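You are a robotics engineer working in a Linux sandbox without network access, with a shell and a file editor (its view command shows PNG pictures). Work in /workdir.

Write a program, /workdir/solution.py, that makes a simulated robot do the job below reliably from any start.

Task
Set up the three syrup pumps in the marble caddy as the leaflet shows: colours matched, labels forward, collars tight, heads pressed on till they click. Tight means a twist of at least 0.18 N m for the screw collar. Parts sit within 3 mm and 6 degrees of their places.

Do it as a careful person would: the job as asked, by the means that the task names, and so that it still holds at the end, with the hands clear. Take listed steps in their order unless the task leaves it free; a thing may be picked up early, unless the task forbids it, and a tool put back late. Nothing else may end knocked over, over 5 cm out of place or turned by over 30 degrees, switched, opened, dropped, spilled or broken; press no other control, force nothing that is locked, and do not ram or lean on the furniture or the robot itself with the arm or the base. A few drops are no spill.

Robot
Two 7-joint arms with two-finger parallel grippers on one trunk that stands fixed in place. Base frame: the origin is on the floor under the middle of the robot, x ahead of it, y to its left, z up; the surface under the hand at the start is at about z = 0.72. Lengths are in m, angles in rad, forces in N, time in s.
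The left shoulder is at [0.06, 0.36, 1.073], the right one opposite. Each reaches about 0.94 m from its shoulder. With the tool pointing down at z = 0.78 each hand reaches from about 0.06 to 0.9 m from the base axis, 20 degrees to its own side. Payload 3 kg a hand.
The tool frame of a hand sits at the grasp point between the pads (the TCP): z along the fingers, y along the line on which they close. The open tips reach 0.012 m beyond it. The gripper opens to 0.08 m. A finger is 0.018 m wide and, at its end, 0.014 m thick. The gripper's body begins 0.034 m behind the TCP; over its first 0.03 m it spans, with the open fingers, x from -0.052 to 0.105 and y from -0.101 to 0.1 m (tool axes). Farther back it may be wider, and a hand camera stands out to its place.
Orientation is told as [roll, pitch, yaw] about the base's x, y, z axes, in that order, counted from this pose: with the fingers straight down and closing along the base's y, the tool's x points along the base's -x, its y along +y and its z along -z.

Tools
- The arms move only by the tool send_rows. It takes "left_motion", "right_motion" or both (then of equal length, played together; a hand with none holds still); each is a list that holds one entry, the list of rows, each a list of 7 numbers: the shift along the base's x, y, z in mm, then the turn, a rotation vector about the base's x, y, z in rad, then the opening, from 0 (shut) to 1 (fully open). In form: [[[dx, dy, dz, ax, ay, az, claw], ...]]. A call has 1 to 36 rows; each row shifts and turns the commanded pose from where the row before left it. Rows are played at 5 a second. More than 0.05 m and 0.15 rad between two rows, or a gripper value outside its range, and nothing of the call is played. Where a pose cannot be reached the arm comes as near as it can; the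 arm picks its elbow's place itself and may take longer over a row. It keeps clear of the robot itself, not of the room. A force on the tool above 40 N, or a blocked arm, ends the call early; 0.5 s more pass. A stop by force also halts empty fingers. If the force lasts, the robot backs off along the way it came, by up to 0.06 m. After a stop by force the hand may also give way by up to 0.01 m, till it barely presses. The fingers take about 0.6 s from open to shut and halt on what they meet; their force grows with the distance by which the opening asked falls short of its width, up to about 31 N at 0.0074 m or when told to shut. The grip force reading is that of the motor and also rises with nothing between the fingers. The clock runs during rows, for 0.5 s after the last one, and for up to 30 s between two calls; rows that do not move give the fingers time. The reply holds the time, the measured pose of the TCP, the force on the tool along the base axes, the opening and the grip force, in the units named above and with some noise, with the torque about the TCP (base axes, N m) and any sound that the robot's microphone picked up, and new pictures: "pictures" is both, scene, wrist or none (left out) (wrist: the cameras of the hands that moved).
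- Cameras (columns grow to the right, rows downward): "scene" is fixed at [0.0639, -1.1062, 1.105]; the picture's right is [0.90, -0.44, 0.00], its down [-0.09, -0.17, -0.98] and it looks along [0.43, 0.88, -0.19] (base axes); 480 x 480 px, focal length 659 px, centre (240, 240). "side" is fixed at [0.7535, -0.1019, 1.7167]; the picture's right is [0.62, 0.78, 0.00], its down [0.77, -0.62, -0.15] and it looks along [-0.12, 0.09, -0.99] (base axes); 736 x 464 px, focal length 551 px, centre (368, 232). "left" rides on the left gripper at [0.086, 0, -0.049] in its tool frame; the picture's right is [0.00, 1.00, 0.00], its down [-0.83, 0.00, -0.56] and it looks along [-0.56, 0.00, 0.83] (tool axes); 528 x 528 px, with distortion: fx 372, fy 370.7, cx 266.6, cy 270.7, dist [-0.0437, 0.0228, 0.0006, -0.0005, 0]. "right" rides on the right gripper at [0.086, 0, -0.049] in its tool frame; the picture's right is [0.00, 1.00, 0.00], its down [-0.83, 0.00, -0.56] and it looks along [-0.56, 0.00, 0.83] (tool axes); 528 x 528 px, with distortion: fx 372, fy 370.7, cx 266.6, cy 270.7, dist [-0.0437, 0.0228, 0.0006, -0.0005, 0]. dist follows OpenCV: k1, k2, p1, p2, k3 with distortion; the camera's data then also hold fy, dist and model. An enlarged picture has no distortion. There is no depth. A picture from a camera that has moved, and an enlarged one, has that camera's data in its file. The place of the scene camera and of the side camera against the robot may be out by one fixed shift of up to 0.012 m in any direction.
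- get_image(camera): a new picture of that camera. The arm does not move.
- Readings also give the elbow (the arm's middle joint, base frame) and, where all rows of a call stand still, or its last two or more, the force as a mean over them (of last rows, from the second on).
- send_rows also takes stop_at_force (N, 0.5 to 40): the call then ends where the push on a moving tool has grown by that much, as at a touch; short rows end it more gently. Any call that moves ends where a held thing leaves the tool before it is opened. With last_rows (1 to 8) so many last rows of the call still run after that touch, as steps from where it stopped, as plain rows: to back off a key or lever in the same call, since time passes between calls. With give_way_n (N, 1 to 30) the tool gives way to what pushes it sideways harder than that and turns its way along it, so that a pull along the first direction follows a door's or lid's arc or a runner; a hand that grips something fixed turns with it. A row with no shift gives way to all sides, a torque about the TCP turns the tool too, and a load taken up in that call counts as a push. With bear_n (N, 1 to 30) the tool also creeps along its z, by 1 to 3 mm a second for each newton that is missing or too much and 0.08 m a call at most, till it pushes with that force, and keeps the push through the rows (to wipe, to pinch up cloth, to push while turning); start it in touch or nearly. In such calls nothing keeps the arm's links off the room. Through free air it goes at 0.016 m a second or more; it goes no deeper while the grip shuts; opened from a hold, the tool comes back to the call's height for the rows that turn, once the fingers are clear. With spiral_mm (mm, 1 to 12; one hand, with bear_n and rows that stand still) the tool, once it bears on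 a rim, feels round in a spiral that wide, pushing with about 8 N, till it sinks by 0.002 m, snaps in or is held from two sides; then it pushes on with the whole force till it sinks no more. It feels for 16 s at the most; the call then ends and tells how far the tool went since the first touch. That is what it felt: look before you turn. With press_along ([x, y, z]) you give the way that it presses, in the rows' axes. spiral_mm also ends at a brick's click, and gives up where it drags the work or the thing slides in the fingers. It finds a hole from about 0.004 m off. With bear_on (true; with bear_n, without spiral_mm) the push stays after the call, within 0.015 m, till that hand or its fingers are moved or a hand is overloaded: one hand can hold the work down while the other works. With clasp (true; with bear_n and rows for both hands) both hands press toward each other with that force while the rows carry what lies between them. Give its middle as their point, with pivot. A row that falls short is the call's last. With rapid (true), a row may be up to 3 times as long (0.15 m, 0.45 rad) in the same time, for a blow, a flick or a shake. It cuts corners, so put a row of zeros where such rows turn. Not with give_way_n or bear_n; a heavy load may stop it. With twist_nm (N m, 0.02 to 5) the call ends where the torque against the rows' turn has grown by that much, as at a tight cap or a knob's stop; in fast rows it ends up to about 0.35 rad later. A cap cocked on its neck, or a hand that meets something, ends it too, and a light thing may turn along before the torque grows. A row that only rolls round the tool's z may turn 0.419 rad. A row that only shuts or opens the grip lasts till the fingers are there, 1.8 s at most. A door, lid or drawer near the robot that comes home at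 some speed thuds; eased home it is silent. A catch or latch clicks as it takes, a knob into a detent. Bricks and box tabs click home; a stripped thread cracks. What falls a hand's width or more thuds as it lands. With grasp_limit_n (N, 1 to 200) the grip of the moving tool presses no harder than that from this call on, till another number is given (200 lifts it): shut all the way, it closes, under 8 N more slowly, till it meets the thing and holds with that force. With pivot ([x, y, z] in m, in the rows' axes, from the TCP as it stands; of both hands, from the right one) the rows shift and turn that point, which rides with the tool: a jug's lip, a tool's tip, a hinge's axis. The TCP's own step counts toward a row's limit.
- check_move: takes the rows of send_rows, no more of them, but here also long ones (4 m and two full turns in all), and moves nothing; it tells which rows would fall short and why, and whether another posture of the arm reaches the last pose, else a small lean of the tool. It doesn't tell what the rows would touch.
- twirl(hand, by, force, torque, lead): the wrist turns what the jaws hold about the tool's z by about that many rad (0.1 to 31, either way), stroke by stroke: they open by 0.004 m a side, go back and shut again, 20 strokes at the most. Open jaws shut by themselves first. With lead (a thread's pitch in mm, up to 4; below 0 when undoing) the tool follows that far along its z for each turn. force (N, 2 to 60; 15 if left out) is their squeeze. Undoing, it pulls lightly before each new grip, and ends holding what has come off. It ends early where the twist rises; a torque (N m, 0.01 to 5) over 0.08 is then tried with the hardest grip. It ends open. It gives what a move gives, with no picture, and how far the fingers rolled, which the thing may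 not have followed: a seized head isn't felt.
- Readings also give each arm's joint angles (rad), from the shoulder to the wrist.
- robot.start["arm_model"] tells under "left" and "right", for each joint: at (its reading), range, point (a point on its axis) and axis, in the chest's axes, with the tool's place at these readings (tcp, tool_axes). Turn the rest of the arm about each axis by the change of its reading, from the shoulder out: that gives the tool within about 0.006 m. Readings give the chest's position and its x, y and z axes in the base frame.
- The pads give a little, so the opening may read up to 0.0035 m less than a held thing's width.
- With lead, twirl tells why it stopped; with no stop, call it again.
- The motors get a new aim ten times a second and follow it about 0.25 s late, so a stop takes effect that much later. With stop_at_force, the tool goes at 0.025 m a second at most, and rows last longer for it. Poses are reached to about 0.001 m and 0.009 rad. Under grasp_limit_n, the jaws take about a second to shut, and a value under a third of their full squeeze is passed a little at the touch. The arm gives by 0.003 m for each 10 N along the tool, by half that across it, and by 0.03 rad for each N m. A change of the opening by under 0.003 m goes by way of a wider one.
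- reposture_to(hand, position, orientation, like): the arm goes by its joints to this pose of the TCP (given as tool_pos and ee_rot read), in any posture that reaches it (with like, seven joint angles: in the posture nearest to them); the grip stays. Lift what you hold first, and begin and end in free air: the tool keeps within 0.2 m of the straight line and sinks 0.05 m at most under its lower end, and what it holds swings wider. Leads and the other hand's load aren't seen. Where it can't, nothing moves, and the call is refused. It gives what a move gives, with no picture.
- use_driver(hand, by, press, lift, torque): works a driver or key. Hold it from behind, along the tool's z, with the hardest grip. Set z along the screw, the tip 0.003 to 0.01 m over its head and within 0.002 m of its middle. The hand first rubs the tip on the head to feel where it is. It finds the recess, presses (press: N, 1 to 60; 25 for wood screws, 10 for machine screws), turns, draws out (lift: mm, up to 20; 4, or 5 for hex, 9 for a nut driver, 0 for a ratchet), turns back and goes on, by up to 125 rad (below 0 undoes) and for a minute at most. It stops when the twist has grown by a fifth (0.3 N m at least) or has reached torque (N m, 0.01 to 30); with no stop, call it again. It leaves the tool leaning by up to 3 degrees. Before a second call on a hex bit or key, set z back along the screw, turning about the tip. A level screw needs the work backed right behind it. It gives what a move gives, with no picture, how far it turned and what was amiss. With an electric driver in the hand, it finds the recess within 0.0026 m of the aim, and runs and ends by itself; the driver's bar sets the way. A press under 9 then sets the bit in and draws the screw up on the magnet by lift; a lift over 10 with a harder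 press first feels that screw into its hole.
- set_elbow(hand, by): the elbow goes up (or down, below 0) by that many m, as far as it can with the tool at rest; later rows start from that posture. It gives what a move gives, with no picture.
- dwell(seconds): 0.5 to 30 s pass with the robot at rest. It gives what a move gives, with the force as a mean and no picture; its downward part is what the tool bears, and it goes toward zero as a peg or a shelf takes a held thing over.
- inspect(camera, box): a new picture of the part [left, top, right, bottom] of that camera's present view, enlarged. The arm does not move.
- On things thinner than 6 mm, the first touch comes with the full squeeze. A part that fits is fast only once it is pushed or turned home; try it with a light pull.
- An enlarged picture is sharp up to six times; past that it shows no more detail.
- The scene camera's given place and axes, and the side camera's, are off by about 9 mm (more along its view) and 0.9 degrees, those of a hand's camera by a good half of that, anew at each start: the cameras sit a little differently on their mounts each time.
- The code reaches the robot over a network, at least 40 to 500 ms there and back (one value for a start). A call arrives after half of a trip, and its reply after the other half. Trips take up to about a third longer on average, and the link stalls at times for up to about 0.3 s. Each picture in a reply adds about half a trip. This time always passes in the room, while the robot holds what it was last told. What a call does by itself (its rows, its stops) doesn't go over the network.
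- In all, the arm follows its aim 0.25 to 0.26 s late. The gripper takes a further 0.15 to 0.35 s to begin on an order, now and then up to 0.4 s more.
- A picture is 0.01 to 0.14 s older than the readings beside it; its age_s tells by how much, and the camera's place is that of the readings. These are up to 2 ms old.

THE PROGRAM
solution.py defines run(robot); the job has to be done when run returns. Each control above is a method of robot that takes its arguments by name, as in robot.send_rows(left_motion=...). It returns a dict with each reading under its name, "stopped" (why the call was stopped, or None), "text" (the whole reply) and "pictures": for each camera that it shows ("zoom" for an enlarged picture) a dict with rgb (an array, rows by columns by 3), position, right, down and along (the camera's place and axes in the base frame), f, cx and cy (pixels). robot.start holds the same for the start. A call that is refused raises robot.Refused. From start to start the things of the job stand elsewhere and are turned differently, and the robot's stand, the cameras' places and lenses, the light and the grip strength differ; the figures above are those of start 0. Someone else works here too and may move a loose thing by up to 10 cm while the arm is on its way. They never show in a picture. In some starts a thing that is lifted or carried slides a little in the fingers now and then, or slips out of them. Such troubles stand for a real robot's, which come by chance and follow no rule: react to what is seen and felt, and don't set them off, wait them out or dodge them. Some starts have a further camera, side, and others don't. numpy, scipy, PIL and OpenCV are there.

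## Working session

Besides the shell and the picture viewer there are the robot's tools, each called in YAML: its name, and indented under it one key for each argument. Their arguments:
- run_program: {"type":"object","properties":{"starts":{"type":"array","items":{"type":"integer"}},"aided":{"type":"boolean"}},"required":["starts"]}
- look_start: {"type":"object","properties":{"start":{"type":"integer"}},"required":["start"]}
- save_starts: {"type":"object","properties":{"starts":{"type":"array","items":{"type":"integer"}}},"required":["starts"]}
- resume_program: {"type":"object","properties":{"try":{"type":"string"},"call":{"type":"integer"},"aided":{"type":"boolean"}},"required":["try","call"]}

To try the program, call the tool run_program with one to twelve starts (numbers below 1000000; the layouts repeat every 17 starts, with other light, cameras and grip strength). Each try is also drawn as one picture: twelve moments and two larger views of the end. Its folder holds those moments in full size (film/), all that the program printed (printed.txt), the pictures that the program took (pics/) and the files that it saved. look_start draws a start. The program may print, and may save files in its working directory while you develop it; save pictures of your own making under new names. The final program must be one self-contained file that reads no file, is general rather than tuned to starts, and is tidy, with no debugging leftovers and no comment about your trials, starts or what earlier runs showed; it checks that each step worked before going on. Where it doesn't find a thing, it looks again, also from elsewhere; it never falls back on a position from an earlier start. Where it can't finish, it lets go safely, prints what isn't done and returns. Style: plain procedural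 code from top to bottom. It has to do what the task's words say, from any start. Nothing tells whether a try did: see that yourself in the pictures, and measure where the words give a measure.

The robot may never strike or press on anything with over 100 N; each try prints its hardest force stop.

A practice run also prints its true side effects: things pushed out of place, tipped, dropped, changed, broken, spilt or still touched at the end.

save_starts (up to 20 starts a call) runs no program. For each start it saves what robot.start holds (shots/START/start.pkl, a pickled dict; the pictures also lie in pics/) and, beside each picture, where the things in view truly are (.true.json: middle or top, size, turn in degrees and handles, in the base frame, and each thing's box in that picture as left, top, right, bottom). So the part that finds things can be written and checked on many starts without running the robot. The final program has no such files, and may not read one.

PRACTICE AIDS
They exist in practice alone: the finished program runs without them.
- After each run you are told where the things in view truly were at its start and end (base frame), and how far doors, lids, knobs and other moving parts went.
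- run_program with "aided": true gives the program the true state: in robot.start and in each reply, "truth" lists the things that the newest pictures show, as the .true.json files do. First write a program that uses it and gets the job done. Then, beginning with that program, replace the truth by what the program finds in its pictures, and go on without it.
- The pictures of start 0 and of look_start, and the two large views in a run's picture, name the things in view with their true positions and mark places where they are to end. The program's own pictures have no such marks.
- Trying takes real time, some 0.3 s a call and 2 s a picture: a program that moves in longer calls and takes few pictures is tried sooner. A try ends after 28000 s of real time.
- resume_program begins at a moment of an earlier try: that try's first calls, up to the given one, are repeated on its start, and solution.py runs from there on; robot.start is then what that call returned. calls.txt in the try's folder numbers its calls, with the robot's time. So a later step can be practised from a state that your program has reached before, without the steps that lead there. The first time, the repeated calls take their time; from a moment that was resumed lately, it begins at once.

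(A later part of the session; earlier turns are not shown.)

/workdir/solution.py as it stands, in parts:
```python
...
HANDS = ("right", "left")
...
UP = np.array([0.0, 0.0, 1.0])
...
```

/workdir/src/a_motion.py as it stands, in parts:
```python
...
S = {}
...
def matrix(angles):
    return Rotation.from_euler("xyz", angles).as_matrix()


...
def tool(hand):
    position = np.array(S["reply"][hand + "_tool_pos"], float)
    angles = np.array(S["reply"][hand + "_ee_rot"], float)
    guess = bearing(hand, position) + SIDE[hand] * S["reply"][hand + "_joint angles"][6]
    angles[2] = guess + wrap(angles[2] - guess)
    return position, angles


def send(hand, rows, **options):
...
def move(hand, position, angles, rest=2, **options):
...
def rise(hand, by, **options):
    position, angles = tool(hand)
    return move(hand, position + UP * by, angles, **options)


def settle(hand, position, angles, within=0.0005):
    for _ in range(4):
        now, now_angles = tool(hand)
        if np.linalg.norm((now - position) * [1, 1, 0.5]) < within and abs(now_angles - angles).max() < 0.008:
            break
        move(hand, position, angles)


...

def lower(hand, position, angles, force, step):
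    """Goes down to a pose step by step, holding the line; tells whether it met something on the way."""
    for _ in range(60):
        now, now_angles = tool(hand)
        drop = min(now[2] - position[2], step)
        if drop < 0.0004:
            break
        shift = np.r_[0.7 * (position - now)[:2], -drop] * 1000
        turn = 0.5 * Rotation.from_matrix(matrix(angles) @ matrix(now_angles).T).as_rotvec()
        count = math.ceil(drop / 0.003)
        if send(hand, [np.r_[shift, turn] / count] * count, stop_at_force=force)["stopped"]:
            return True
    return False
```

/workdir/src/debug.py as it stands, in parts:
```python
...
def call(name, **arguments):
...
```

```bash
cd /workdir && python - <<'EOF'
p='src/a_motion.py'; s=open(p).read()
old=s[s.index('def lower('):]
new='''def lower(hand, position, angles, force, step):
    """Goes down to a pose step by step, holding the line; tells whether it met something on the way."""
    free = S["reply"][hand + "_force"][2]
    for _ in range(60):
        now, now_angles = tool(hand)
        drop = min(now[2] - position[2], step)
        if drop < 0.0004:
            break
        shift = np.r_[0.7 * (position - now)[:2], -drop] * 1000
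        turn = 0.5 * Rotation.from_matrix(matrix(angles) @ matrix(now_angles).T).as_rotvec()
        count = math.ceil(drop / 0.003)
        reply = send(hand, [np.r_[shift, turn] / count] * count, stop_at_force=force)
        if reply["stopped"] or reply[hand + "_force"][2] - free > force + 1:
            return True
    return False
'''
s=s.replace(old,new); open(p,'w').write(s)
EOF
grep -h "insert" runs/019_start37/out.txt | head -24; grep -h "insert" runs/019_start41/out.txt | tail -12; sed -n 128,140p runs/019_start37/calls.txt
```

```text
 334   89   insert (0, 0) left 22.2 [0.264 0.569] [1.1, 0.2, -2.1] [-0.04, 0.01, 0.0]
 354   98   insert (0, 0) left 22.3 [-0.168 -0.254] [-0.3, 0.9, -0.9] [0.03, -0.06, -0.01]
 396  117   insert (1, 0) left 0.5 [1.513 0.048] [1.0, -0.4, -2.2] [0.02, -0.02, 0.03]
 479  139   insert (0, 0) left 22.3 [0.626 0.023] [2.1, 0.1, -1.8] [0.01, -0.12, -0.02]
 504  150   insert (0, 0) left 22.3 [1.112 0.167] [0.9, -0.5, -2.0] [-0.02, -0.1, -0.01]
 525  159   insert (1, 0) left 21.7 [ 1.109 -0.509] [1.1, -0.4, -3.2] [0.02, -0.09, -0.02]
 548  169   insert (-1, 0) left 23.5 [0.892 0.12 ] [-0.7, -0.4, -2.3] [0.02, 0.02, 0.01]
 564  176   insert (0, 1) left 23.6 [0.367 0.58 ] [-0.7, -0.6, -2.4] [-0.1, 0.04, 0.0]
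 586  185   insert (0, -1) left 23.2 [ 0.26  -0.942] [0.4, -0.5, 0.0] [-0.03, -0.04, 0.02]
 604  192   insert (2, 0) left 22.8 [ 0.64  -0.742] [0.7, 0.3, -2.7] [0.01, 0.03, 0.01]
 626  201   insert (-2, 0) left 23.5 [-2.242 -0.101] [-1.3, -0.4, -3.5] [0.02, -0.04, 0.0]
 965  283   insert (0, 0) left 0.2 [ 0.662 -0.241] [1.2, -0.7, -3.3] [0.03, -0.02, -0.02]
1064  312   insert (0, 0) left 21.4 [0.365 0.648] [0.3, 0.0, -0.2] [0.0, -0.13, -0.01]
1091  325   insert (0, 0) left 21.9 [ 0.796 -0.616] [1.0, 1.4, -1.0] [0.07, -0.11, 0.01]
1119  338   insert (1, 0) left 21.4 [ 0.964 -0.091] [0.4, -0.9, -1.2] [0.03, -0.06, 0.0]
1140  348   insert (-1, 0) left 21.6 [0.209 1.418] [0.1, -0.6, -2.8] [0.03, -0.02, -0.01]
1159  357   insert (0, 1) left 21.8 [2.05  0.218] [-0.6, 0.3, -1.9] [0.04, 0.03, -0.01]
1174  364   insert (0, -1) left 22.1 [-1.541 -1.85 ] [0.5, 1.1, -2.1] [-0.01, -0.01, 0.01]
1196  374   insert (2, 0) left 21.3 [ 1.801 -1.286] [-0.4, 0.6, -3.7] [0.01, 0.01, 0.0]
1212  381   insert (-2, 0) left 22.0 [-1.352  1.593] [-0.1, 0.5, -3.1] [-0.02, 0.05, -0.02]
1558  459   insert (0, 0) left 21.8 [ 0.599 -0.146] [0.6, 0.8, -3.3] [0.01, -0.04, -0.04]
    insert(hand, pocket, yaw)
  File "solution.py", line 1216, in insert
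 622  179   insert (0, 0) left -1.5 [1.455 1.39 ] [0.4, 1.1, 0.4] [0.03, -0.11, 0.0]
 717  208   insert (0, 0) left 0.1 [-0.196  0.083] [-0.1, -1.5, -3.1] [-0.06, -0.01, -0.02]
 810  236   insert (0, 0) left -0.2 [ 0.271 -0.267] [0.1, 1.0, 0.8] [0.02, -0.01, -0.01]
 886  262   insert (0, 0) left 0.2 [0.577 0.426] [-0.3, 0.1, -0.6] [-0.04, 0.0, 0.0]
 965  287   insert (0, 0) left 0.3 [-0.151  0.014] [0.3, -0.4, 0.0] [0.01, 0.02, 0.0]
1076  321   insert (0, 0) left 0.4 [-0.257 -0.296] [-0.3, 0.2, 1.2] [-0.01, 0.01, 0.05]
1171  353   insert (0, 0) left 0.1 [ 0.173 -0.629] [-0.4, -0.3, 0.7] [-0.03, 0.01, 0.03]
1267  389   insert (0, 0) left -0.1 [ 0.102 -0.518] [-0.1, 0.4, -0.3] [0.03, 0.03, 0.02]
1347  415   insert (0, 0) left 5.3 [-0.391  0.159] [0.2, -0.4, 0.8] [0.02, 0.01, 0.0]
1390  426   insert (0, 0) left 5.4 [0.295 0.155] [0.3, -1.0, 0.2] [0.0, 0.01, -0.01]
1732  501   insert (0, 0) left 11.0 [ 0.044 -0.916] [0.2, -0.5, -0.2] [0.02, 0.01, -0.01]
1736  502   insert (0, 0) left 0.2 [-0.373 -0.486] [-0.3, -0.1, 1.6] [-0.01, 0.05, 0.0]
128 443.9 s send_rows
129 446.6 s send_rows
130 449.6 s send_rows
131 455.2 s send_rows
132 459.8 s send_rows
133 464.8 s send_rows
134 468.0 s send_rows
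135 470.5 s send_rows
136 472.4 s send_rows
137 474.3 s send_rows
138 476.2 s send_rows
139 478.7 s send_rows
140 481.0 s send_rows
```

```bash
cd /workdir && sed -n 1,400p runs/019_start37/out.txt | awk '$1>=400 && $1<=500' | cut -c1-260; cat > mkexp.py <<'EOF'
import glob, sys
text = "".join(open(f).read() for f in sorted(glob.glob('/workdir/src/[a-z]_*.py')))
text += '''
def note(*a, keep=None): print(*a)
np.set_printoptions(precision=2, suppress=True, linewidth=250)
def run(robot):
    S.update(robot=robot, reply=robot.start, clicks=0, claw=dict.fromkeys(HANDS, 0.0), hand="left", held=None, hold=None,
             mount=dict.fromkeys(HANDS, np.zeros(6)), table=0.72, things=[], caddy=None, colours=None,
             clutter=np.zeros((0, 3)), extent=None)
    hand = min(HANDS, key=lambda h: robot.start[h + "_tool_pos"][2])
    p0, a0 = tool(hand)
    def show(tag):
        p, a = tool(hand); r = S["reply"]
        print(tag, "t %.1f" % r["t"], (p - p0) * 1000, np.degrees(a - a0), r[hand + "_force"], r[hand + "_ft_torque"], r["stopped"], r.get("heard"))
    show("start")
''' + open(sys.argv[1]).read()
open('/workdir/solution.py', 'w').write(text)
EOF
cat > tmp/e1.py <<'EOF'
    print(lower(hand, p0 - UP * 0.04, a0, 3.5, 0.002)); show("contact")
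    for k in range(3):
        send(hand, [[0] * 6] * 6, bear_n=8, give_way_n=1, press_along=[0, 0, -1]); show("bear")
    print(S["reply"]["text"])
EOF
python mkexp.py tmp/e1.py
```

```text
 404  119   confirm the caramel bottle 0.75 0.75 [ 0.804 -0.013  0.73 ] shift [-1.596  0.459  0.   ] 0.0 #14
 404  119   placed [-0.083  0.506] -0.1 True
 404  119 transfer the vanilla bottle [0.681 0.05  0.72 ] {'cost': 1.82, 'hand': 'left', 'pitch': -0.2, 'grip': 'bottle', 'pick_yaw': 4.36, 'place_yaw': None, 'pocket': 2}
 418  121   travel right [ 0.36 -0.55  1.12] [0. 0. 0.] z 1.120 miss [-1.   0.7 -1.2] [ 0.002 -0.007  0.003] [0.168, -0.799, -0.595, 2.534, -0.424, 1.328, -0.173]
 426  122   travel left [0.681 0.05  0.923] [ 0.   -0.2  -1.92] z 0.923 miss [-0.623 -0.998 -0.361] [-0.002 -0.002  0.002] [0.126, 0.625, 0.356, 1.618, -0.003, 0.916, -1.497]
 426  122   confirm the vanilla bottle 0.92 0.92 [0.68 0.05 0.72] shift [-1.044 -0.389  0.   ] -0.8 #15
 431  123   confirm the vanilla bottle 0.98 0.89 [0.68 0.05 0.72] shift [-0.102 -0.129  0.   ] 0.1 #16
 441  127   down False [ 0.123 -0.28   0.039]
 444  128   shut 0.0246 25.2
 460  132   travel left [0.816 0.071 0.911] [ 0.    -0.196 -0.339] z 0.966 miss [-1.187 -0.121 -0.899] [ 0.002 -0.003  0.002] [0.382, 0.922, -0.023, 1.124, 0.012, 0.899, 0.028]
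 460  132   hold 0.70 0.72 [ 1.672 -0.165  0.001 -0.33  -0.214] [ 2.222 -0.256 -0.079 -0.62  -0.396] 0.0245 #17
 460  132   confirm a caddy 1.15 1.15 [ 0.803 -0.014  0.72 ] shift [-0.838 -0.282  0.   ] 0.1 #18
 465  133   hold 0.75 0.75 [-0.028  0.13   0.    -0.114 -0.865] [ 0.712  0.055 -0.487 -0.296 -0.214] 0.0245 #19
 465  133   confirm a caddy 1.29 1.11 [ 0.803 -0.014  0.72 ] shift [-0.009  0.162  0.   ] -0.0 #20
 479  139   insert (0, 0) left 22.3 [0.626 0.023] [2.1, 0.1, -1.8] [0.01, -0.12, -0.02]
 483  141   hold 0.74 0.75 [ 0.378 -0.204  0.    -0.118  0.378] [ 0.88  -0.148 -0.112 -0.303  0.54 ] 0.0245 #21
 483  141   confirm a caddy 1.26 1.08 [ 0.804 -0.013  0.72 ] shift [0.214 0.244 0.   ] 0.2 #22
```

resume_program:
  try: "019_start37"
  call: 133

```text
start 37: the program ran to its end; ended at 480 s after 20 calls; force stops 0; side effects: syrups vanilla bottle is still touched; picture: runs/020_start37/film.png
truly, at the start (base frame, m): marble syrup caddy middle [0.803, -0.013, 0.737], turned 83.0 degrees; square chocolate bottle middle [0.598, 0.156, 0.784], turned -93.0 degrees; brown neck ring middle [0.679, -0.026, 0.724], turned -26.0 degrees; syrup pump middle [0.6, 0.251, 0.801], turned -87.0 degrees; square caramel bottle middle [0.775, 0.177, 0.784], turned -67.0 degrees; orange neck ring middle [0.584, 0.066, 0.724], turned 175.0 degrees; syrup pump middle [0.665, 0.254, 0.801], turned -87.0 degrees; square vanilla bottle middle [0.681, 0.05, 0.784], turned -8.0 degrees; yellow neck ring middle [0.621, -0.309, 0.724], turned -164.0 degrees; syrup pump middle [0.729, 0.257, 0.801], turned -87.0 degrees; screw collar middle [0.903, -0.29, 0.729], turned -133.0 degrees; pump head middle [0.549, -0.34, 0.732], turned 85.0 degrees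; screw collar middle [0.803, -0.255, 0.729], turned -80.0 degrees; pump head middle [0.683, -0.24, 0.732], turned 12.0 degrees; screw collar middle [0.601, -0.076, 0.729], turned -83.0 degrees; pump head middle [0.592, -0.143, 0.732], turned -75.0 degrees
truly, at the end (base frame, m): marble syrup caddy middle [0.803, -0.013, 0.737], turned 83.0 degrees; square chocolate bottle middle [0.598, 0.156, 0.784], turned -93.0 degrees; brown neck ring middle [0.679, -0.026, 0.724], turned -26.0 degrees; syrup pump middle [0.6, 0.251, 0.801], turned -87.0 degrees; square caramel bottle middle [0.803, -0.014, 0.794], turned 81.0 degrees; orange neck ring middle [0.584, 0.066, 0.724], turned 175.0 degrees; syrup pump middle [0.665, 0.254, 0.801], turned -87.0 degrees; square vanilla bottle middle [0.814, 0.071, 0.794], turned 84.0 degrees; yellow neck ring middle [0.621, -0.309, 0.724], turned -164.0 degrees; syrup pump middle [0.729, 0.257, 0.801], turned -87.0 degrees; screw collar middle [0.903, -0.29, 0.729], turned -133.0 degrees; pump head middle [0.549, -0.34, 0.732], turned 85.0 degrees; screw collar middle [0.803, -0.255, 0.729], turned -80.0 degrees; pump head middle [0.683, -0.24, 0.732], turned 12.0 degrees; screw collar middle [0.601, -0.076, 0.729], turned -83.0 degrees; pump head middle [0.592, -0.143, 0.732], turned -75.0 degrees
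start t 456.2 [0. 0. 0.] [0. 0. 0.] [0.4, -0.3, -2.9] [0.0, 0.03, 0.01] None None
True
contact t 474.0 [  0.2   0.3 -32.3] [ 0.23  0.   -0.17] [-0.3, 0.0, -1.8] [-0.01, 0.01, 0.0] stopped in row 1 (left hand): the force on the tool changed by as much as was asked; the commanded pose now lies on the row's line, as far along as the tool got None
bear t 476.0 [  0.3   0.8 -32.3] [ 0.   -0.17 -0.11] [-1.2, 0.9, 6.4] [0.17, -0.02, 0.02] None None
bear t 478.0 [  0.    0.6 -32.3] [ 0.11 -0.29 -0.23] [0.5, 0.4, 5.2] [0.16, 0.01, -0.01] None None
bear t 480.0 [  0.2   0.7 -32.3] [ 0.06 -0.17 -0.23] [-0.1, -0.3, 4.0] [0.11, -0.08, -0.01] None None
t: 480.0
left_tool_pos: [0.8155, 0.0711, 0.8478]
left_ee_rot: [-0.003, -0.19, -0.341]
left_force: [-0.1, -0.3, 4.0]
left_mean force: [0.97, 0.07, 4.68]
left_ft_torque: [0.11, -0.08, -0.01]
left_gripper_width: 0.0243
left_grasp_force: 25.2
left_joint angles: [0.372, 1.028, -0.009, 1.094, 0.009, 0.827, 0.023]
left_elbow: [0.3509, 0.2464, 1.1647]
right_tool_pos: [0.3579, -0.5499, 1.1236]
right_ee_rot: [0.005, -0.007, -0.002]
right_force: [1.2, 0.0, -0.8]
right_mean force: [-0.05, 0.15, 0.16]
right_ft_torque: [0.01, 0.01, -0.02]
right_gripper_width: 0.0407
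right_grasp_force: 0.0
right_joint angles: [0.131, -0.787, -0.569, 2.525, -0.396, 1.33, -0.192]
right_elbow: [-0.1093, -0.4255, 1.3477]
left joints allow a turn about the tool's z of: [4.014, -2.269]
chest position: [-0.0001, 0.0001, 1.0728]
chest axes: [[1.0, 0.0, 0.0001], [0.0, 1.0, 0.0], [-0.0001, 0.0, 1.0]]
```

```bash
cd /workdir && cat > tmp/e1.py <<'EOF'
    for dx, dy, yaw in ((2, 0, 0), (0, -2.5, 0), (0, 0, 4), (-2, 2, -3)):
        p1, a1 = p0 + np.array([dx, dy, 0]) / 1000, a0 + [0, 0, np.radians(yaw)]
        settle(hand, p1, a1)
        print("----", dx, dy, yaw, lower(hand, p1 - UP * 0.04, a1, 3.5, 0.003)); show("contact")
        for k in range(2):
            send(hand, [[0] * 6] * 8, bear_n=8, give_way_n=1, press_along=[0, 0, -1]); show("bear")
        p, a = tool(hand)
        move(hand, np.r_[p[:2], p0[2]], a); show("out")
EOF
python mkexp.py tmp/e1.py
```

```text
(no output)
```

resume_program:
  try: "019_start37"
  call: 133

```text
start 37: the program ran to its end; ended at 527 s after 50 calls; force stops 0; side effects: syrups vanilla bottle is still touched; picture: runs/021_start37/film.png
truly, at the start (base frame, m): marble syrup caddy middle [0.803, -0.013, 0.737], turned 83.0 degrees; square chocolate bottle middle [0.598, 0.156, 0.784], turned -93.0 degrees; brown neck ring middle [0.679, -0.026, 0.724], turned -26.0 degrees; syrup pump middle [0.6, 0.251, 0.801], turned -87.0 degrees; square caramel bottle middle [0.775, 0.177, 0.784], turned -67.0 degrees; orange neck ring middle [0.584, 0.066, 0.724], turned 175.0 degrees; syrup pump middle [0.665, 0.254, 0.801], turned -87.0 degrees; square vanilla bottle middle [0.681, 0.05, 0.784], turned -8.0 degrees; yellow neck ring middle [0.621, -0.309, 0.724], turned -164.0 degrees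; syrup pump middle [0.729, 0.257, 0.801], turned -87.0 degrees; screw collar middle [0.903, -0.29, 0.729], turned -133.0 degrees; pump head middle [0.549, -0.34, 0.732], turned 85.0 degrees; screw collar middle [0.803, -0.255, 0.729], turned -80.0 degrees; pump head middle [0.683, -0.24, 0.732], turned 12.0 degrees; screw collar middle [0.601, -0.076, 0.729], turned -83.0 degrees; pump head middle [0.592, -0.143, 0.732], turned -75.0 degrees
truly, at the end (base frame, m): marble syrup caddy middle [0.803, -0.013, 0.737], turned 83.0 degrees; square chocolate bottle middle [0.598, 0.156, 0.784], turned -93.0 degrees; brown neck ring middle [0.679, -0.026, 0.724], turned -26.0 degrees; syrup pump middle [0.6, 0.251, 0.801], turned -87.0 degrees; square caramel bottle middle [0.803, -0.014, 0.794], turned 81.0 degrees; orange neck ring middle [0.584, 0.066, 0.724], turned 175.0 degrees; syrup pump middle [0.665, 0.254, 0.801], turned -87.0 degrees; square vanilla bottle middle [0.813, 0.072, 0.819], turned 83.0 degrees; yellow neck ring middle [0.621, -0.309, 0.724], turned -164.0 degrees; syrup pump middle [0.729, 0.257, 0.801], turned -87.0 degrees; screw collar middle [0.903, -0.29, 0.729], turned -133.0 degrees; pump head middle [0.549, -0.34, 0.732], turned 85.0 degrees; screw collar middle [0.803, -0.255, 0.729], turned -80.0 degrees; pump head middle [0.683, -0.24, 0.732], turned 12.0 degrees; screw collar middle [0.601, -0.076, 0.729], turned -83.0 degrees; pump head middle [0.592, -0.143, 0.732], turned -75.0 degrees
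start t 456.2 [0. 0. 0.] [0. 0. 0.] [0.4, -0.3, -2.9] [0.0, 0.03, 0.01] None None
---- 2 0 0 True
contact t 473.5 [  2.    0.2 -31.9] [ 0.  0. -0.] [0.3, 0.1, -2.4] [0.02, 0.01, 0.0] stopped in row 1 (left hand): the force on the tool changed by as much as was asked; the commanded pose now lies on the row's line, as far along as the tool got None
bear t 475.9 [  1.7   0.3 -32. ] [ 0.   -0.17 -0.  ] [-0.9, -0.5, 4.4] [0.02, -0.02, -0.02] None None
bear t 478.3 [  1.6   0.3 -32. ] [ 0.   -0.29  0.  ] [-0.4, 0.2, 6.4] [0.07, -0.05, 0.01] None None
out t 479.9 [ 0.6  0.9 -7. ] [0.06 0.06 0.  ] [0.1, 0.2, -2.7] [-0.01, -0.01, 0.01] None None
---- 0 -2.5 0 True
contact t 489.8 [-0.3 -2.7 -8.5] [-0.29 -0.4  -0.  ] [-0.6, -0.2, -1.9] [-0.01, 0.02, 0.01] stopped in row 1 (left hand): the force on the tool changed by as much as was asked; the commanded pose now lies on the row's line, as far along as the tool got None
bear t 492.2 [-0.8 -1.7 -8.9] [-0.69 -0.46  0.11] [-1.0, 1.3, 4.4] [-0.04, -0.02, 0.01] None None
bear t 494.6 [-0.6 -1.3 -9. ] [-0.86 -0.46  0.11] [-1.1, 0.3, 4.4] [-0.11, 0.01, 0.0] None None
out t 496.0 [-1.9 -0.9 -6.1] [-0.57 -0.11  0.11] [0.3, -0.2, -3.0] [0.01, 0.02, 0.01] None None
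---- 0 0 4 True
contact t 504.5 [ 0.2 -0.6 -8.7] [ 0.11 -0.06  3.9 ] [-0.4, 0.0, -2.1] [-0.1, 0.06, -0.01] stopped in row 1 (left hand): the force on the tool changed by as much as was asked; the commanded pose now lies on the row's line, as far along as the tool got None
bear t 506.9 [ 0.8 -0.1 -8.8] [-0.29 -0.17  3.9 ] [1.1, 0.7, 4.6] [-0.11, 0.03, 0.01] None None
bear t 509.3 [ 0.8 -0.1 -8.8] [-0.29 -0.17  3.9 ] [0.3, 0.6, 4.6] [-0.1, 0.06, 0.01] None None
out t 510.7 [ 0.1  0.6 -6.3] [-0.57  0.34  3.9 ] [-0.2, 0.5, -2.4] [0.0, -0.01, -0.01] None None
---- -2 2 -3 True
contact t 520.8 [-2.1  2.4 -8.9] [ 0.   -0.11 -3.21] [0.7, 0.7, -2.6] [-0.09, -0.08, 0.02] stopped in row 1 (left hand): the force on the tool changed by as much as was asked; the commanded pose now lies on the row's line, as far along as the tool got None
bear t 523.2 [ -1.2   2.  -27.7] [-0.17 -0.17 -3.09] [-0.5, -0.1, -2.3] [-0.02, 0.01, 0.03] None None
bear t 525.6 [ -0.5   1.1 -32.4] [ 0.23  0.11 -2.69] [-0.2, -0.9, 5.6] [0.04, 0.02, -0.02] None None
out t 527.2 [-1.   1.3 -7.2] [ 0.11  0.29 -2.58] [0.2, -0.8, -2.9] [0.0, -0.01, -0.02] None None
```

```bash
cd /workdir && awk '$1>=1270 && $1<=1460' runs/019_start41/out.txt | cut -c1-240; grep -h -A3 -B3 "left [3-9]\.[0-9] " runs/018_start0/out.txt runs/019_start4[03]/out.txt runs/019_start3[68]/out.txt | cut -c1-200 | head -70
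```

```text
1274  391   confirm the chocolate pump 0.84 0.84 [0.676 0.062 0.747] shift [-0.169 -0.404  0.   ] 0.0 #76
1274  391   placed [-0.068 -0.921] 74.9 True
1274  391 transfer a collar [ 0.411 -0.034  0.721] {'cost': -0.39, 'hand': 'left', 'pitch': 0.0, 'grip': 'collar', 'pick_yaw': 4.63, 'place_yaw': 5.24, 'pocket': 1}
1290  393   travel left [ 0.411 -0.034  0.824] [ 0.     0.    -1.658] z 0.923 miss [-0.542 -0.485  0.454] [ 0.004 -0.008  0.   ] [0.536, 0.393, 0.286, 2.297, -0.232, 0.471, -0.649]
1290  393   confirm a collar 1.35 1.35 [ 0.412 -0.034  0.721] shift [0.95  0.281 0.   ] 0.0 #77
1296  394   confirm a collar 1.32 1.20 [ 0.412 -0.033  0.721] shift [-0.045  0.5    0.   ] 0.0 #78
1302  397   down False [0.053 0.034 0.154]
1305  398   shut 0.0342 35.5
1316  401   travel left [ 0.676 -0.023  0.951] [ 0.     0.002 -1.047] z 0.951 miss [ 0.521 -0.28   0.5  ] [ 0.002 -0.002 -0.002] [0.449, 0.674, 0.143, 1.4, -0.105, 1.073, -0.438]
1316  401   hold 1.22 1.27 [-0.158  0.059 -0.     0.181  0.   ] [-0.29   0.068  0.052  0.673 -0.   ] 0.0342 #79
1316  401   confirm the caramel pump 0.82 0.82 [ 0.676 -0.023  0.747] shift [-0.02  -0.233  0.   ] 0.0 #80
1320  402   hold 1.16 1.19 [-0.137  0.021  0.     0.147  0.   ] [-0.229 -0.005  0.072  0.928  0.   ] 0.0342 #81
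1320  402   confirm the caramel pump 0.84 0.77 [ 0.676 -0.023  0.747] shift [0.101 0.044 0.   ] 0.0 #82
1347  415   insert (0, 0) left 5.3 [-0.391  0.159] [0.2, -0.4, 0.8] [0.02, 0.01, 0.0]
1371  418   hold 1.06 1.20 [ 0.997  0.131  0.     0.12  -0.   ] [-0.286  0.16   1.183  1.001 -0.   ] 0.0342 #83
1371  418   confirm the caramel pump 0.76 0.77 [ 0.674 -0.021  0.747] shift [-1.255  1.502  0.   ] 0.0 #84
1390  426   insert (0, 0) left 5.4 [0.295 0.155] [0.3, -1.0, 0.2] [0.0, 0.01, -0.01]
1415  429   hold 0.98 1.21 [ 2.062  0.098 -0.003  0.185 -0.   ] [-0.759  0.064  1.926  0.865 -0.   ] 0.034 #85
1415  429   confirm the caramel pump 0.53 0.21 [ 0.674 -0.021  0.747] shift [-0.04  -0.014  0.   ] 0.0 #86
1415  429 TROUBLE the caramel pump isn't where it was
1418  430   scene 0.034 (array([ 0.673, -0.021,  0.919]), array([ 0.002, -0.005, -1.046])) #87
1436  434   travel left [ 0.412 -0.033  0.757] [ 0.    -0.021 -1.656] z 0.927 miss [ 0.4    0.144 -0.573] [ 0.     0.002 -0.006] [0.56, 0.569, 0.23, 2.255, -0.333, 0.335, -0.592]
1436  434   hold 1.29 1.30 [-0.684 -0.033  0.001 -0.094 -0.   ] [ 0.256 -0.058 -0.594 -0.966  0.   ] 0.034 #88
1444  437   set down [ 0.527  0.66  -0.473]
1451  439   confirm a collar 1.32 1.32 [ 0.413 -0.033  0.721] shift [ 0.143 -0.749  0.   ] 0.0 #89
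 915  356   confirm the vanilla pump 0.85 0.85 [ 0.654 -0.142  0.746] shift [ 0.789 -0.161  0.   ] 0.0 #68
 918  357   hold 1.17 1.18 [-0.143  0.316  0.001 -0.023  0.   ] [-0.182  0.28   0.036 -0.162 -0.   ] 0.0339 #69
 918  357   confirm the vanilla pump 0.88 0.82 [ 0.654 -0.142  0.746] shift [-0.204 -0.096  0.   ] 0.0 #70
 939  373   insert (0, 0) True left 9.4 [ 0.082 -0.115] [-0.6, 0.1, 0.9] [-0.02, 0.02, 0.01]
 956  374   spiral None
 956  374   insert (0, 0) True left 6.2 [-1.177  0.919] [1.1, 1.0, 7.8] [0.08, -0.14, -0.02]
 974  375   spiral None
 974  375   insert (0, 0) True left 5.7 [-0.371 -0.373] [1.9, 2.7, 8.9] [0.13, -0.07, 0.03]
 991  376   spiral None
 992  377   hold 0.66 0.92 [ 0.141 -0.207  0.    -0.002  0.   ] [ 0.612 -0.354  0.105 -2.805  0.   ] 0.0339 #71
 992  377   confirm the vanilla pump 0.80 0.01 [ 0.654 -0.141  0.746] shift [0.31  0.565 0.   ] 0.0 #72
--
1236  444   confirm the vanilla pump 0.77 0.77 [ 0.654 -0.142  0.746] shift [-0.468 -0.029  0.   ] 0.0 #78
1238  445   hold 1.16 1.18 [ 0.538  0.1    0.006 -0.098  0.   ] [ 0.148  0.082  0.229 -0.073  0.   ] 0.0339 #79
1238  445   confirm the vanilla pump 0.85 0.84 [ 0.654 -0.142  0.746] shift [-0.016  0.166  0.   ] 0.0 #80
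1258  460   insert (0, 0) True left 9.9 [-0.208 -0.295] [0.2, -1.0, -0.4] [0.01, 0.0, 0.03]
1275  461   spiral None
1275  461   insert (0, 0) True left 9.9 [ 2.834 -1.36 ] [-0.8, 0.5, 7.0] [0.06, -0.02, 0.06]
1292  462   spiral None
1292  462   insert (0, 0) True left 10.2 [ 3.479 -3.728] [1.4, 2.5, 8.8] [0.1, -0.04, 0.01]
1310  463   spiral None
--
1559  533   confirm the vanilla pump 0.85 0.85 [ 0.654 -0.142  0.746] shift [ 0.745 -0.228  0.   ] 0.0 #88
1562  534   hold 1.18 1.19 [-0.155 -0.215 -0.     0.001 -0.   ] [ 0.19  -0.199 -0.233 -0.078  0.   ] 0.034 #89
1562  534   confirm the vanilla pump 0.89 0.80 [ 0.654 -0.142  0.746] shift [-0.037  0.185  0.   ] 0.0 #90
1577  546   insert (0, 0) True left 9.1 [1.109 0.388] [0.3, 0.4, -0.5] [0.03, -0.01, -0.01]
1586  547     reply: stopped in row 3 (right hand): it sank and bears again, or is held from two sides; the commanded pose is now the measured one None
1586  547   spiral stopped in row 3 (right hand): it sank and bears again, or is held from two sides; the commanded pose is now the measured one
1586  547   insert (0, 0) True left -1.5 [-0.455  3.116] [1.2, 1.2, 0.4] [-0.02, 0.03, -0.02]
--
1747  604   confirm the caramel pump 0.94 0.94 [ 0.654 -0.053  0.746] shift [0.819 2.111 0.   ] 0.0 #97
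1750  605   hold 1.19 1.20 [-0.365 -0.288 -0.007  0.106 -0.   ] [ 0.309 -0.333 -0.376 -0.046  0.   ] 0.034 #98
1750  605   confirm the caramel pump 1.01 0.98 [ 0.654 -0.053  0.746] shift [0.042 0.119 0.   ] 0.0 #99
1768  619   insert (0, 0) True left 6.4 [-0.297 -1.057] [-0.2, 0.8, 0.0] [0.02, 0.03, 0.0]
1775  620     reply: stopped in row 3 (right hand): it sank and bears again, or is held from two sides; the commanded pose is now the measured one None
1775  620   spiral stopped in row 3 (right hand): it sank and bears again, or is held from two sides; the commanded pose is now the measured one
1775  620   insert (0, 0) True left -1.6 [1.228 1.374] [-0.3, -0.6, 0.8] [0.02, -0.05, 0.02]
--
1949  681   confirm the chocolate pump 0.81 0.81 [0.655 0.028 0.746] shift [-0.298 -0.031  0.   ] 0.0 #106
1952  682   hold 1.24 1.22 [ 0.353  0.12   0.001 -0.019  0.   ] [-0.034 -0.008  0.374  0.016 -0.   ] 0.034 #107
1952  682   confirm the chocolate pump 0.93 0.87 [0.655 0.028 0.746] shift [-0.167  0.369  0.   ] 0.0 #108
1971  697   insert (0, 0) True left 6.1 [ 0.288 -0.16 ] [0.8, 0.7, 1.6] [0.05, 0.03, -0.01]
1976  698     reply: stopped in row 3 (left hand): it sank and bears again, or is held from two sides; the commanded pose is now the measured one None
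1976  698   spiral stopped in row 3 (left hand): it sank and bears again, or is held from two sides; the commanded pose is now the measured one
1976  698   insert (0, 0) True left -2.3 [ 0.381 -2.447] [0.2, -0.2, 1.4] [0.03, 0.01, 0.01]
--
1474  425   confirm the vanilla pump 0.91 0.94 [0.655 0.016 0.746] shift [ 0.184 -0.265  0.   ] 0.0 #79
1485  429   insert (0, 0) left 12.7 [-0.183 -0.138] [-0.4, -0.5, 1.2] [0.01, 0.02, -0.02]
1489  430     reply: stopped in row 3 (left hand): it sank and bears again, or is held from two sides; the commanded pose is now the measured one None
1489  430   insert (0, 0) left 7.0 [-0.101  0.685] [0.4, 0.7, -0.2] [0.04, 0.0, 0.02]
1514  433   hold 1.27 1.29 [-0.079 -0.107 -0.002 -0.053 -0.   ] [ 0.439 -0.181 -0.19  -0.674 -0.   ] 0.0337 #80
1514  433   confirm the vanilla pump 0.70 0.37 [0.655 0.016 0.746] shift [-0.031 -0.118  0.   ] 0.0 #81
1514  433 TROUBLE the vanilla pump isn't where it was
--
 914  260   confirm the chocolate bottle 1.06 1.06 [0.62  0.056 0.73 ] shift [-0.263  0.56   0.   ] 0.0 #54
 919  261   hold 1.00 0.95 [ 0.299 -0.05  -0.003 -0.03  -0.   ] [-0.835 -0.098  3.181 -0.337  0.   ] 0.0129 #55
 919  261   confirm the chocolate bottle 1.09 1.02 [0.62  0.056 0.73 ] shift [ 0.04 -0.23  0.  ] 0.0 #56
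 963  280   insert (0, 0) left 5.4 [ 0.199 -0.264] [-0.6, 1.0, -0.3] [0.03, 0.02, -0.03]
 972  282   hold 1.03 0.96 [-0.3   -0.12   0.005  0.056  0.   ] [-1.521 -0.172  2.689  0.034  0.   ] 0.0129 #57
 972  282   confirm the chocolate bottle 1.07 1.03 [0.62  0.055 0.73 ] shift [ 0.256 -0.327  0.   ] 0.0 #58
1013  300   insert (0, 0) left 5.1 [-0.402 -0.691] [-0.7, 0.5, 0.5] [0.04, -0.01, 0.02]
1022  302   hold 1.06 1.04 [0.16  0.105 0.004 0.037 0.   ] [-0.193  0.034  0.859 -0.219 -0.   ] 0.0129 #59
1022  302   confirm the chocolate bottle 1.06 0.99 [0.62  0.055 0.73 ] shift [ 0.204 -0.432  0.   ] 0.0 #60
1067  323   insert (1, 0) left 5.6 [ 0.728 -0.975] [-0.2, 0.1, 0.3] [0.01, 0.02, -0.03]
1076  325   hold 1.03 0.92 [-0.318 -0.313  0.024  0.254 -0.   ] [-1.995 -0.307  2.713  0.309 -0.   ] 0.0129 #61
1076  325   confirm the chocolate bottle 1.09 1.04 [0.62  0.054 0.73 ] shift [ 0.27  -0.436  0.   ] 0.0 #62
1112  342   insert (-1, 0) left 5.4 [-0.546  0.092] [-0.2, 1.1, 0.1] [0.0, 0.0, 0.0]
1121  344   hold 1.03 0.96 [-0.832  0.378  0.013  0.14  -0.   ] [-2.323  0.236  2.831  0.101  0.   ] 0.0129 #63
1121  344   confirm the chocolate bottle 1.09 1.03 [0.62  0.054 0.73 ] shift [ 0.044 -0.208  0.   ] 0.0 #64
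1155  360   insert (0, 1) left 5.6 [ 1.129 -0.174] [0.3, 0.2, -0.1] [-0.03, 0.06, 0.0]
```

```bash
cd /workdir && cat > tmp/e1.py <<'EOF'
    print(hand, p0, a0)
    z0 = 0.720 + 0.1303 + 0.018
    for dx, dy in ((0, 0), (0.8, 0), (0, 0.8), (-0.8, 0), (0, -0.8), (0, 0)):
        p1 = np.r_[p0[:2] + np.array([dx, dy]) / 1000, z0 + 0.014]
        lower(hand, p1, a0, 2.5, 0.018)
        settle(hand, p1, a0, 0.0003)
        out = []
        f0 = np.array(S["reply"][hand + "_force"])
        for k in range(16):
            p, a = tool(hand)
            r = send(hand, [np.r_[(p1 - p)[:2] * 500, -1, 0, 0, 0], [0] * 6, [0] * 6])
            f = np.array(r[hand + "_mean force"]) - f0
            out.append("%.1f:%.1f" % ((tool(hand)[0][2] - z0) * 1000, f[2]))
            if f[2] > 7:
                break
        print(dx, dy, " ".join(out), (tool(hand)[0] - p0)[:2] * 1000, f, r[hand + "_ft_torque"])
        rise(hand, 0.016)
EOF
python mkexp.py tmp/e1.py
```

```text
(no output)
```

resume_program:
  try: "018_start0"
  call: 357

```text
start 0: the program ran to its end; ended at 1047 s after 94 calls; force stops 0; side effects: syrups caramel collar is still touched; picture: runs/022_start0/film.png
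truly, at the start (base frame, m): marble syrup caddy middle [0.655, -0.055, 0.737], turned -90.0 degrees; square chocolate bottle middle [0.67, 0.138, 0.784], turned 92.0 degrees; brown neck ring middle [0.467, -0.108, 0.724], turned -105.0 degrees; syrup pump middle [0.58, 0.203, 0.801], turned -90.0 degrees; square caramel bottle middle [0.754, 0.022, 0.784], turned 0.0 degrees; orange neck ring middle [0.54, -0.068, 0.724], turned -141.0 degrees; syrup pump middle [0.645, 0.203, 0.801], turned -90.0 degrees; square vanilla bottle middle [0.503, 0.114, 0.784], turned 60.0 degrees; yellow neck ring middle [0.775, -0.147, 0.724], turned 0.0 degrees; syrup pump middle [0.71, 0.203, 0.801], turned -90.0 degrees; screw collar middle [0.697, -0.318, 0.729], turned -134.0 degrees; pump head middle [0.591, -0.331, 0.732], turned 15.0 degrees; screw collar middle [0.561, -0.241, 0.729], turned -19.0 degrees; pump head middle [0.459, -0.273, 0.732], turned 94.0 degrees; screw collar middle [0.522, 0.002, 0.729], turned -136.0 degrees; pump head middle [0.673, -0.231, 0.732], turned 18.0 degrees
truly, at the end (base frame, m): marble syrup caddy middle [0.655, -0.055, 0.737], turned -90.0 degrees; square chocolate bottle middle [0.654, 0.03, 0.794], turned -90.0 degrees; brown neck ring middle [0.655, 0.03, 0.834], turned -100.0 degrees; syrup pump middle [0.655, 0.03, 0.819], turned -130.0 degrees; square caramel bottle middle [0.655, -0.055, 0.794], turned -88.0 degrees; orange neck ring middle [0.655, -0.055, 0.834], turned 179.0 degrees; syrup pump middle [0.654, -0.055, 0.819], turned -130.0 degrees; square vanilla bottle middle [0.654, -0.141, 0.794], turned -90.0 degrees; yellow neck ring middle [0.654, -0.14, 0.834], turned 30.0 degrees; syrup pump middle [0.653, -0.141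, 0.819], turned -101.0 degrees; screw collar middle [0.697, -0.318, 0.729], turned -134.0 degrees; pump head middle [0.591, -0.331, 0.732], turned 15.0 degrees; screw collar middle [0.653, -0.143, 0.879], turned -14.0 degrees; pump head middle [0.459, -0.273, 0.732], turned 94.0 degrees; screw collar middle [0.522, 0.002, 0.729], turned -136.0 degrees; pump head middle [0.673, -0.231, 0.732], turned 18.0 degrees
start t 907.9 [0. 0. 0.] [0. 0. 0.] [0.0, 0.6, 0.1] [-0.02, -0.01, 0.01] None None
right [ 0.65 -0.14  0.92] [0.01 0.03 1.14]
0 0 13.0:-0.4 12.1:0.0 12.1:-0.5 11.2:-0.0 10.2:1.3 9.9:3.6 7.9:0.4 8.0:3.3 8.0:3.9 7.9:5.6 7.8:6.7 7.8:9.2 [0.2 0.5] [-2.01  1.43  9.21] [0.13, -0.02, 0.02]
0.8 0 12.5:-1.2 11.9:-1.0 10.9:-0.8 10.4:0.4 10.3:2.9 7.8:0.7 7.8:1.3 8.0:3.2 7.9:4.7 7.9:5.3 7.9:7.0 [ 1.1 -0.2] [0.79 2.94 7.03] [0.11, -0.08, -0.01]
0 0.8 12.6:-0.1 12.5:0.0 11.0:0.1 10.2:0.4 9.2:1.2 7.9:1.9 7.9:2.7 7.9:4.8 7.9:6.6 7.9:6.3 7.8:10.0 [-0.2  1. ] [-1.93 -0.69 10.04] [0.09, -0.01, 0.04]
-0.8 0 12.8:-0.2 11.8:0.3 11.7:2.5 11.0:4.3 10.7:4.1 10.6:6.3 10.3:7.0 10.0:6.8 7.7:4.1 7.5:7.6 [-0.9  0.2] [0.06 2.1  7.58] [0.16, -0.04, 0.02]
0 -0.8 13.1:0.0 12.1:0.4 11.7:0.8 11.7:2.5 11.7:3.1 11.8:6.3 11.7:6.1 11.6:9.6 [ 0.5 -0.8] [-0.59  1.19  9.57] [0.07, 0.01, 0.05]
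0 0 12.4:-0.1 11.7:0.7 10.5:3.1 10.3:2.5 9.8:4.6 7.5:3.4 7.2:4.8 7.1:6.6 7.2:8.8 [0.6 0.2] [-2.43 -0.89  8.78] [0.1, 0.0, 0.01]
```

```bash
cd /workdir && cat > tmp/e1.py <<'EOF'
    np.set_printoptions(precision=2)
    print(hand, p0 * 1000, a0)
    z0 = 0.720 + 0.1303 + 0.018
    a0[0] = 0
    for dx, dy in ((0, 0), (1.5, 2), (-1.5, 3.5), (0, 1.5)):
        p1 = np.r_[p0[:2] + np.array([dx, dy]) / 1000, z0 + 0.014]
        lower(hand, p1, a0, 2.5, 0.018)
        print("-----", dx, dy)
        for k in range(8):
            settle(hand, p1, a0, 0.0003)
            lower(hand, np.r_[p1[:2], z0 - 0.004], a0, 3.5, 0.002)
            l1 = (tool(hand)[0][2] - z0) * 1000
            R = [send(hand, [[0] * 6] * 3, bear_n=7, press_along=[0, 0, -1], bear_on=True)]
            R += [call("dwell", seconds=0.5) for _ in range(3)]
            F, T = (np.array([r[hand + key] for r in R]) for key in ("_force", "_ft_torque"))
            p = tool(hand)[0]
            left = p[2] - z0
            f, t = F.mean(0), T.mean(0) - np.cross([0, 0, -0.018], F.mean(0))
            r = np.array([-t[1], t[0]]) / f[2]
            print("t %.0f left %.1f %.1f" % (R[-1]["t"], l1, left * 1000), "at", (p - p0)[:2] * 1000, "r", r * 1000, "F", f, F.std(0), T.std(0) * 1000)
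            if left < 0.0025:
                break
            p1 = np.r_[p1[:2] + 0.0007 * r / np.linalg.norm(r), p[2] + 0.002]
        settle(hand, np.r_[p[:2], z0 + 0.016], a0, 0.001)
EOF
python mkexp.py tmp/e1.py
```

```text
(no output)
```

resume_program:
  try: "018_start0"
  call: 357

```text
start 0: the program ran to its end; ended at 1049 s after 102 calls; force stops 0; side effects: syrups caramel collar is still touched; picture: runs/023_start0/film.png
truly, at the start (base frame, m): marble syrup caddy middle [0.655, -0.055, 0.737], turned -90.0 degrees; square chocolate bottle middle [0.67, 0.138, 0.784], turned 92.0 degrees; brown neck ring middle [0.467, -0.108, 0.724], turned -105.0 degrees; syrup pump middle [0.58, 0.203, 0.801], turned -90.0 degrees; square caramel bottle middle [0.754, 0.022, 0.784], turned 0.0 degrees; orange neck ring middle [0.54, -0.068, 0.724], turned -141.0 degrees; syrup pump middle [0.645, 0.203, 0.801], turned -90.0 degrees; square vanilla bottle middle [0.503, 0.114, 0.784], turned 60.0 degrees; yellow neck ring middle [0.775, -0.147, 0.724], turned 0.0 degrees; syrup pump middle [0.71, 0.203, 0.801], turned -90.0 degrees; screw collar middle [0.697, -0.318, 0.729], turned -134.0 degrees; pump head middle [0.591, -0.331, 0.732], turned 15.0 degrees; screw collar middle [0.561, -0.241, 0.729], turned -19.0 degrees; pump head middle [0.459, -0.273, 0.732], turned 94.0 degrees; screw collar middle [0.522, 0.002, 0.729], turned -136.0 degrees; pump head middle [0.673, -0.231, 0.732], turned 18.0 degrees
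truly, at the end (base frame, m): marble syrup caddy middle [0.655, -0.055, 0.737], turned -90.0 degrees; square chocolate bottle middle [0.654, 0.031, 0.794], turned -90.0 degrees; brown neck ring middle [0.655, 0.03, 0.834], turned -100.0 degrees; syrup pump middle [0.655, 0.03, 0.819], turned -130.0 degrees; square caramel bottle middle [0.655, -0.055, 0.794], turned -88.0 degrees; orange neck ring middle [0.655, -0.055, 0.834], turned 179.0 degrees; syrup pump middle [0.654, -0.054, 0.819], turned -130.0 degrees; square vanilla bottle middle [0.654, -0.141, 0.794], turned -90.0 degrees; yellow neck ring middle [0.655, -0.141, 0.834], turned 31.0 degrees; syrup pump middle [0.654, -0.141, 0.819], turned -102.0 degrees; screw collar middle [0.697, -0.318, 0.729], turned -134.0 degrees; pump head middle [0.591, -0.331, 0.732], turned 15.0 degrees; screw collar middle [0.654, -0.141, 0.876], turned -15.0 degrees; pump head middle [0.459, -0.273, 0.732], turned 94.0 degrees; screw collar middle [0.522, 0.002, 0.729], turned -136.0 degrees; pump head middle [0.673, -0.231, 0.732], turned 18.0 degrees
start t 907.9 [0. 0. 0.] [0. 0. 0.] [0.0, 0.6, 0.1] [-0.02, -0.01, 0.01] None None
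right [ 653.3 -142.9  919.8] [0.01 0.03 1.14]
----- 0 0
t 920 left 11.9 11.6 at [0.7 0. ] r [8.33 5.65] F [-1.4   0.32  6.92] [0.34 0.33 0.58] [11.18 16.39 21.21]
t 934 left 11.0 7.8 at [1.2 0.6] r [-5.93 11.04] F [-1.25 -0.43  5.9 ] [0.51 0.22 0.46] [23.85 10.9  25.98]
t 948 left 7.9 7.8 at [0.9 1. ] r [ 1.27 12.89] F [-0.78 -0.72  7.03] [0.45 0.47 0.18] [14.79 11.18  8.29]
t 966 left -0.2 -0.5 at [1.4 2.1] r [-28.17 -10.65] F [0.27 1.52 7.27] [0.34 0.55 0.61] [33.91 54.31 21.65]
----- 1.5 2
t 981 left 10.8 -0.1 at [2.2 2.2] r [-19.61   0.65] F [-0.85  0.57  3.3 ] [0.85 0.74 3.28] [17.85 60.42  8.29]
----- -1.5 3.5
t 999 left 11.5 11.3 at [-0.2  3.9] r [11.47  3.3 ] F [-0.93 -1.12  6.9 ] [0.59 0.18 0.12] [24.87 16.39 10.  ]
t 1016 left 10.0 7.2 at [0.1 4.2] r [10.95 -7.54] F [ 0.35 -0.75  6.5 ] [0.5  0.5  1.82] [21.65 28.61 16.39]
t 1028 left 7.2 -0.4 at [1.2 4.3] r [-18.06 -11.63] F [-0.2  1.   5.2] [0.58 0.43 2.89] [51.66 64.18 22.91]
----- 0 1.5
t 1045 left 6.5 -0.5 at [1.  2.4] r [-3.68 -1.02] F [0.75 1.68 5.03] [0.52 0.3  1.2 ] [33.54 35.   12.25]
```

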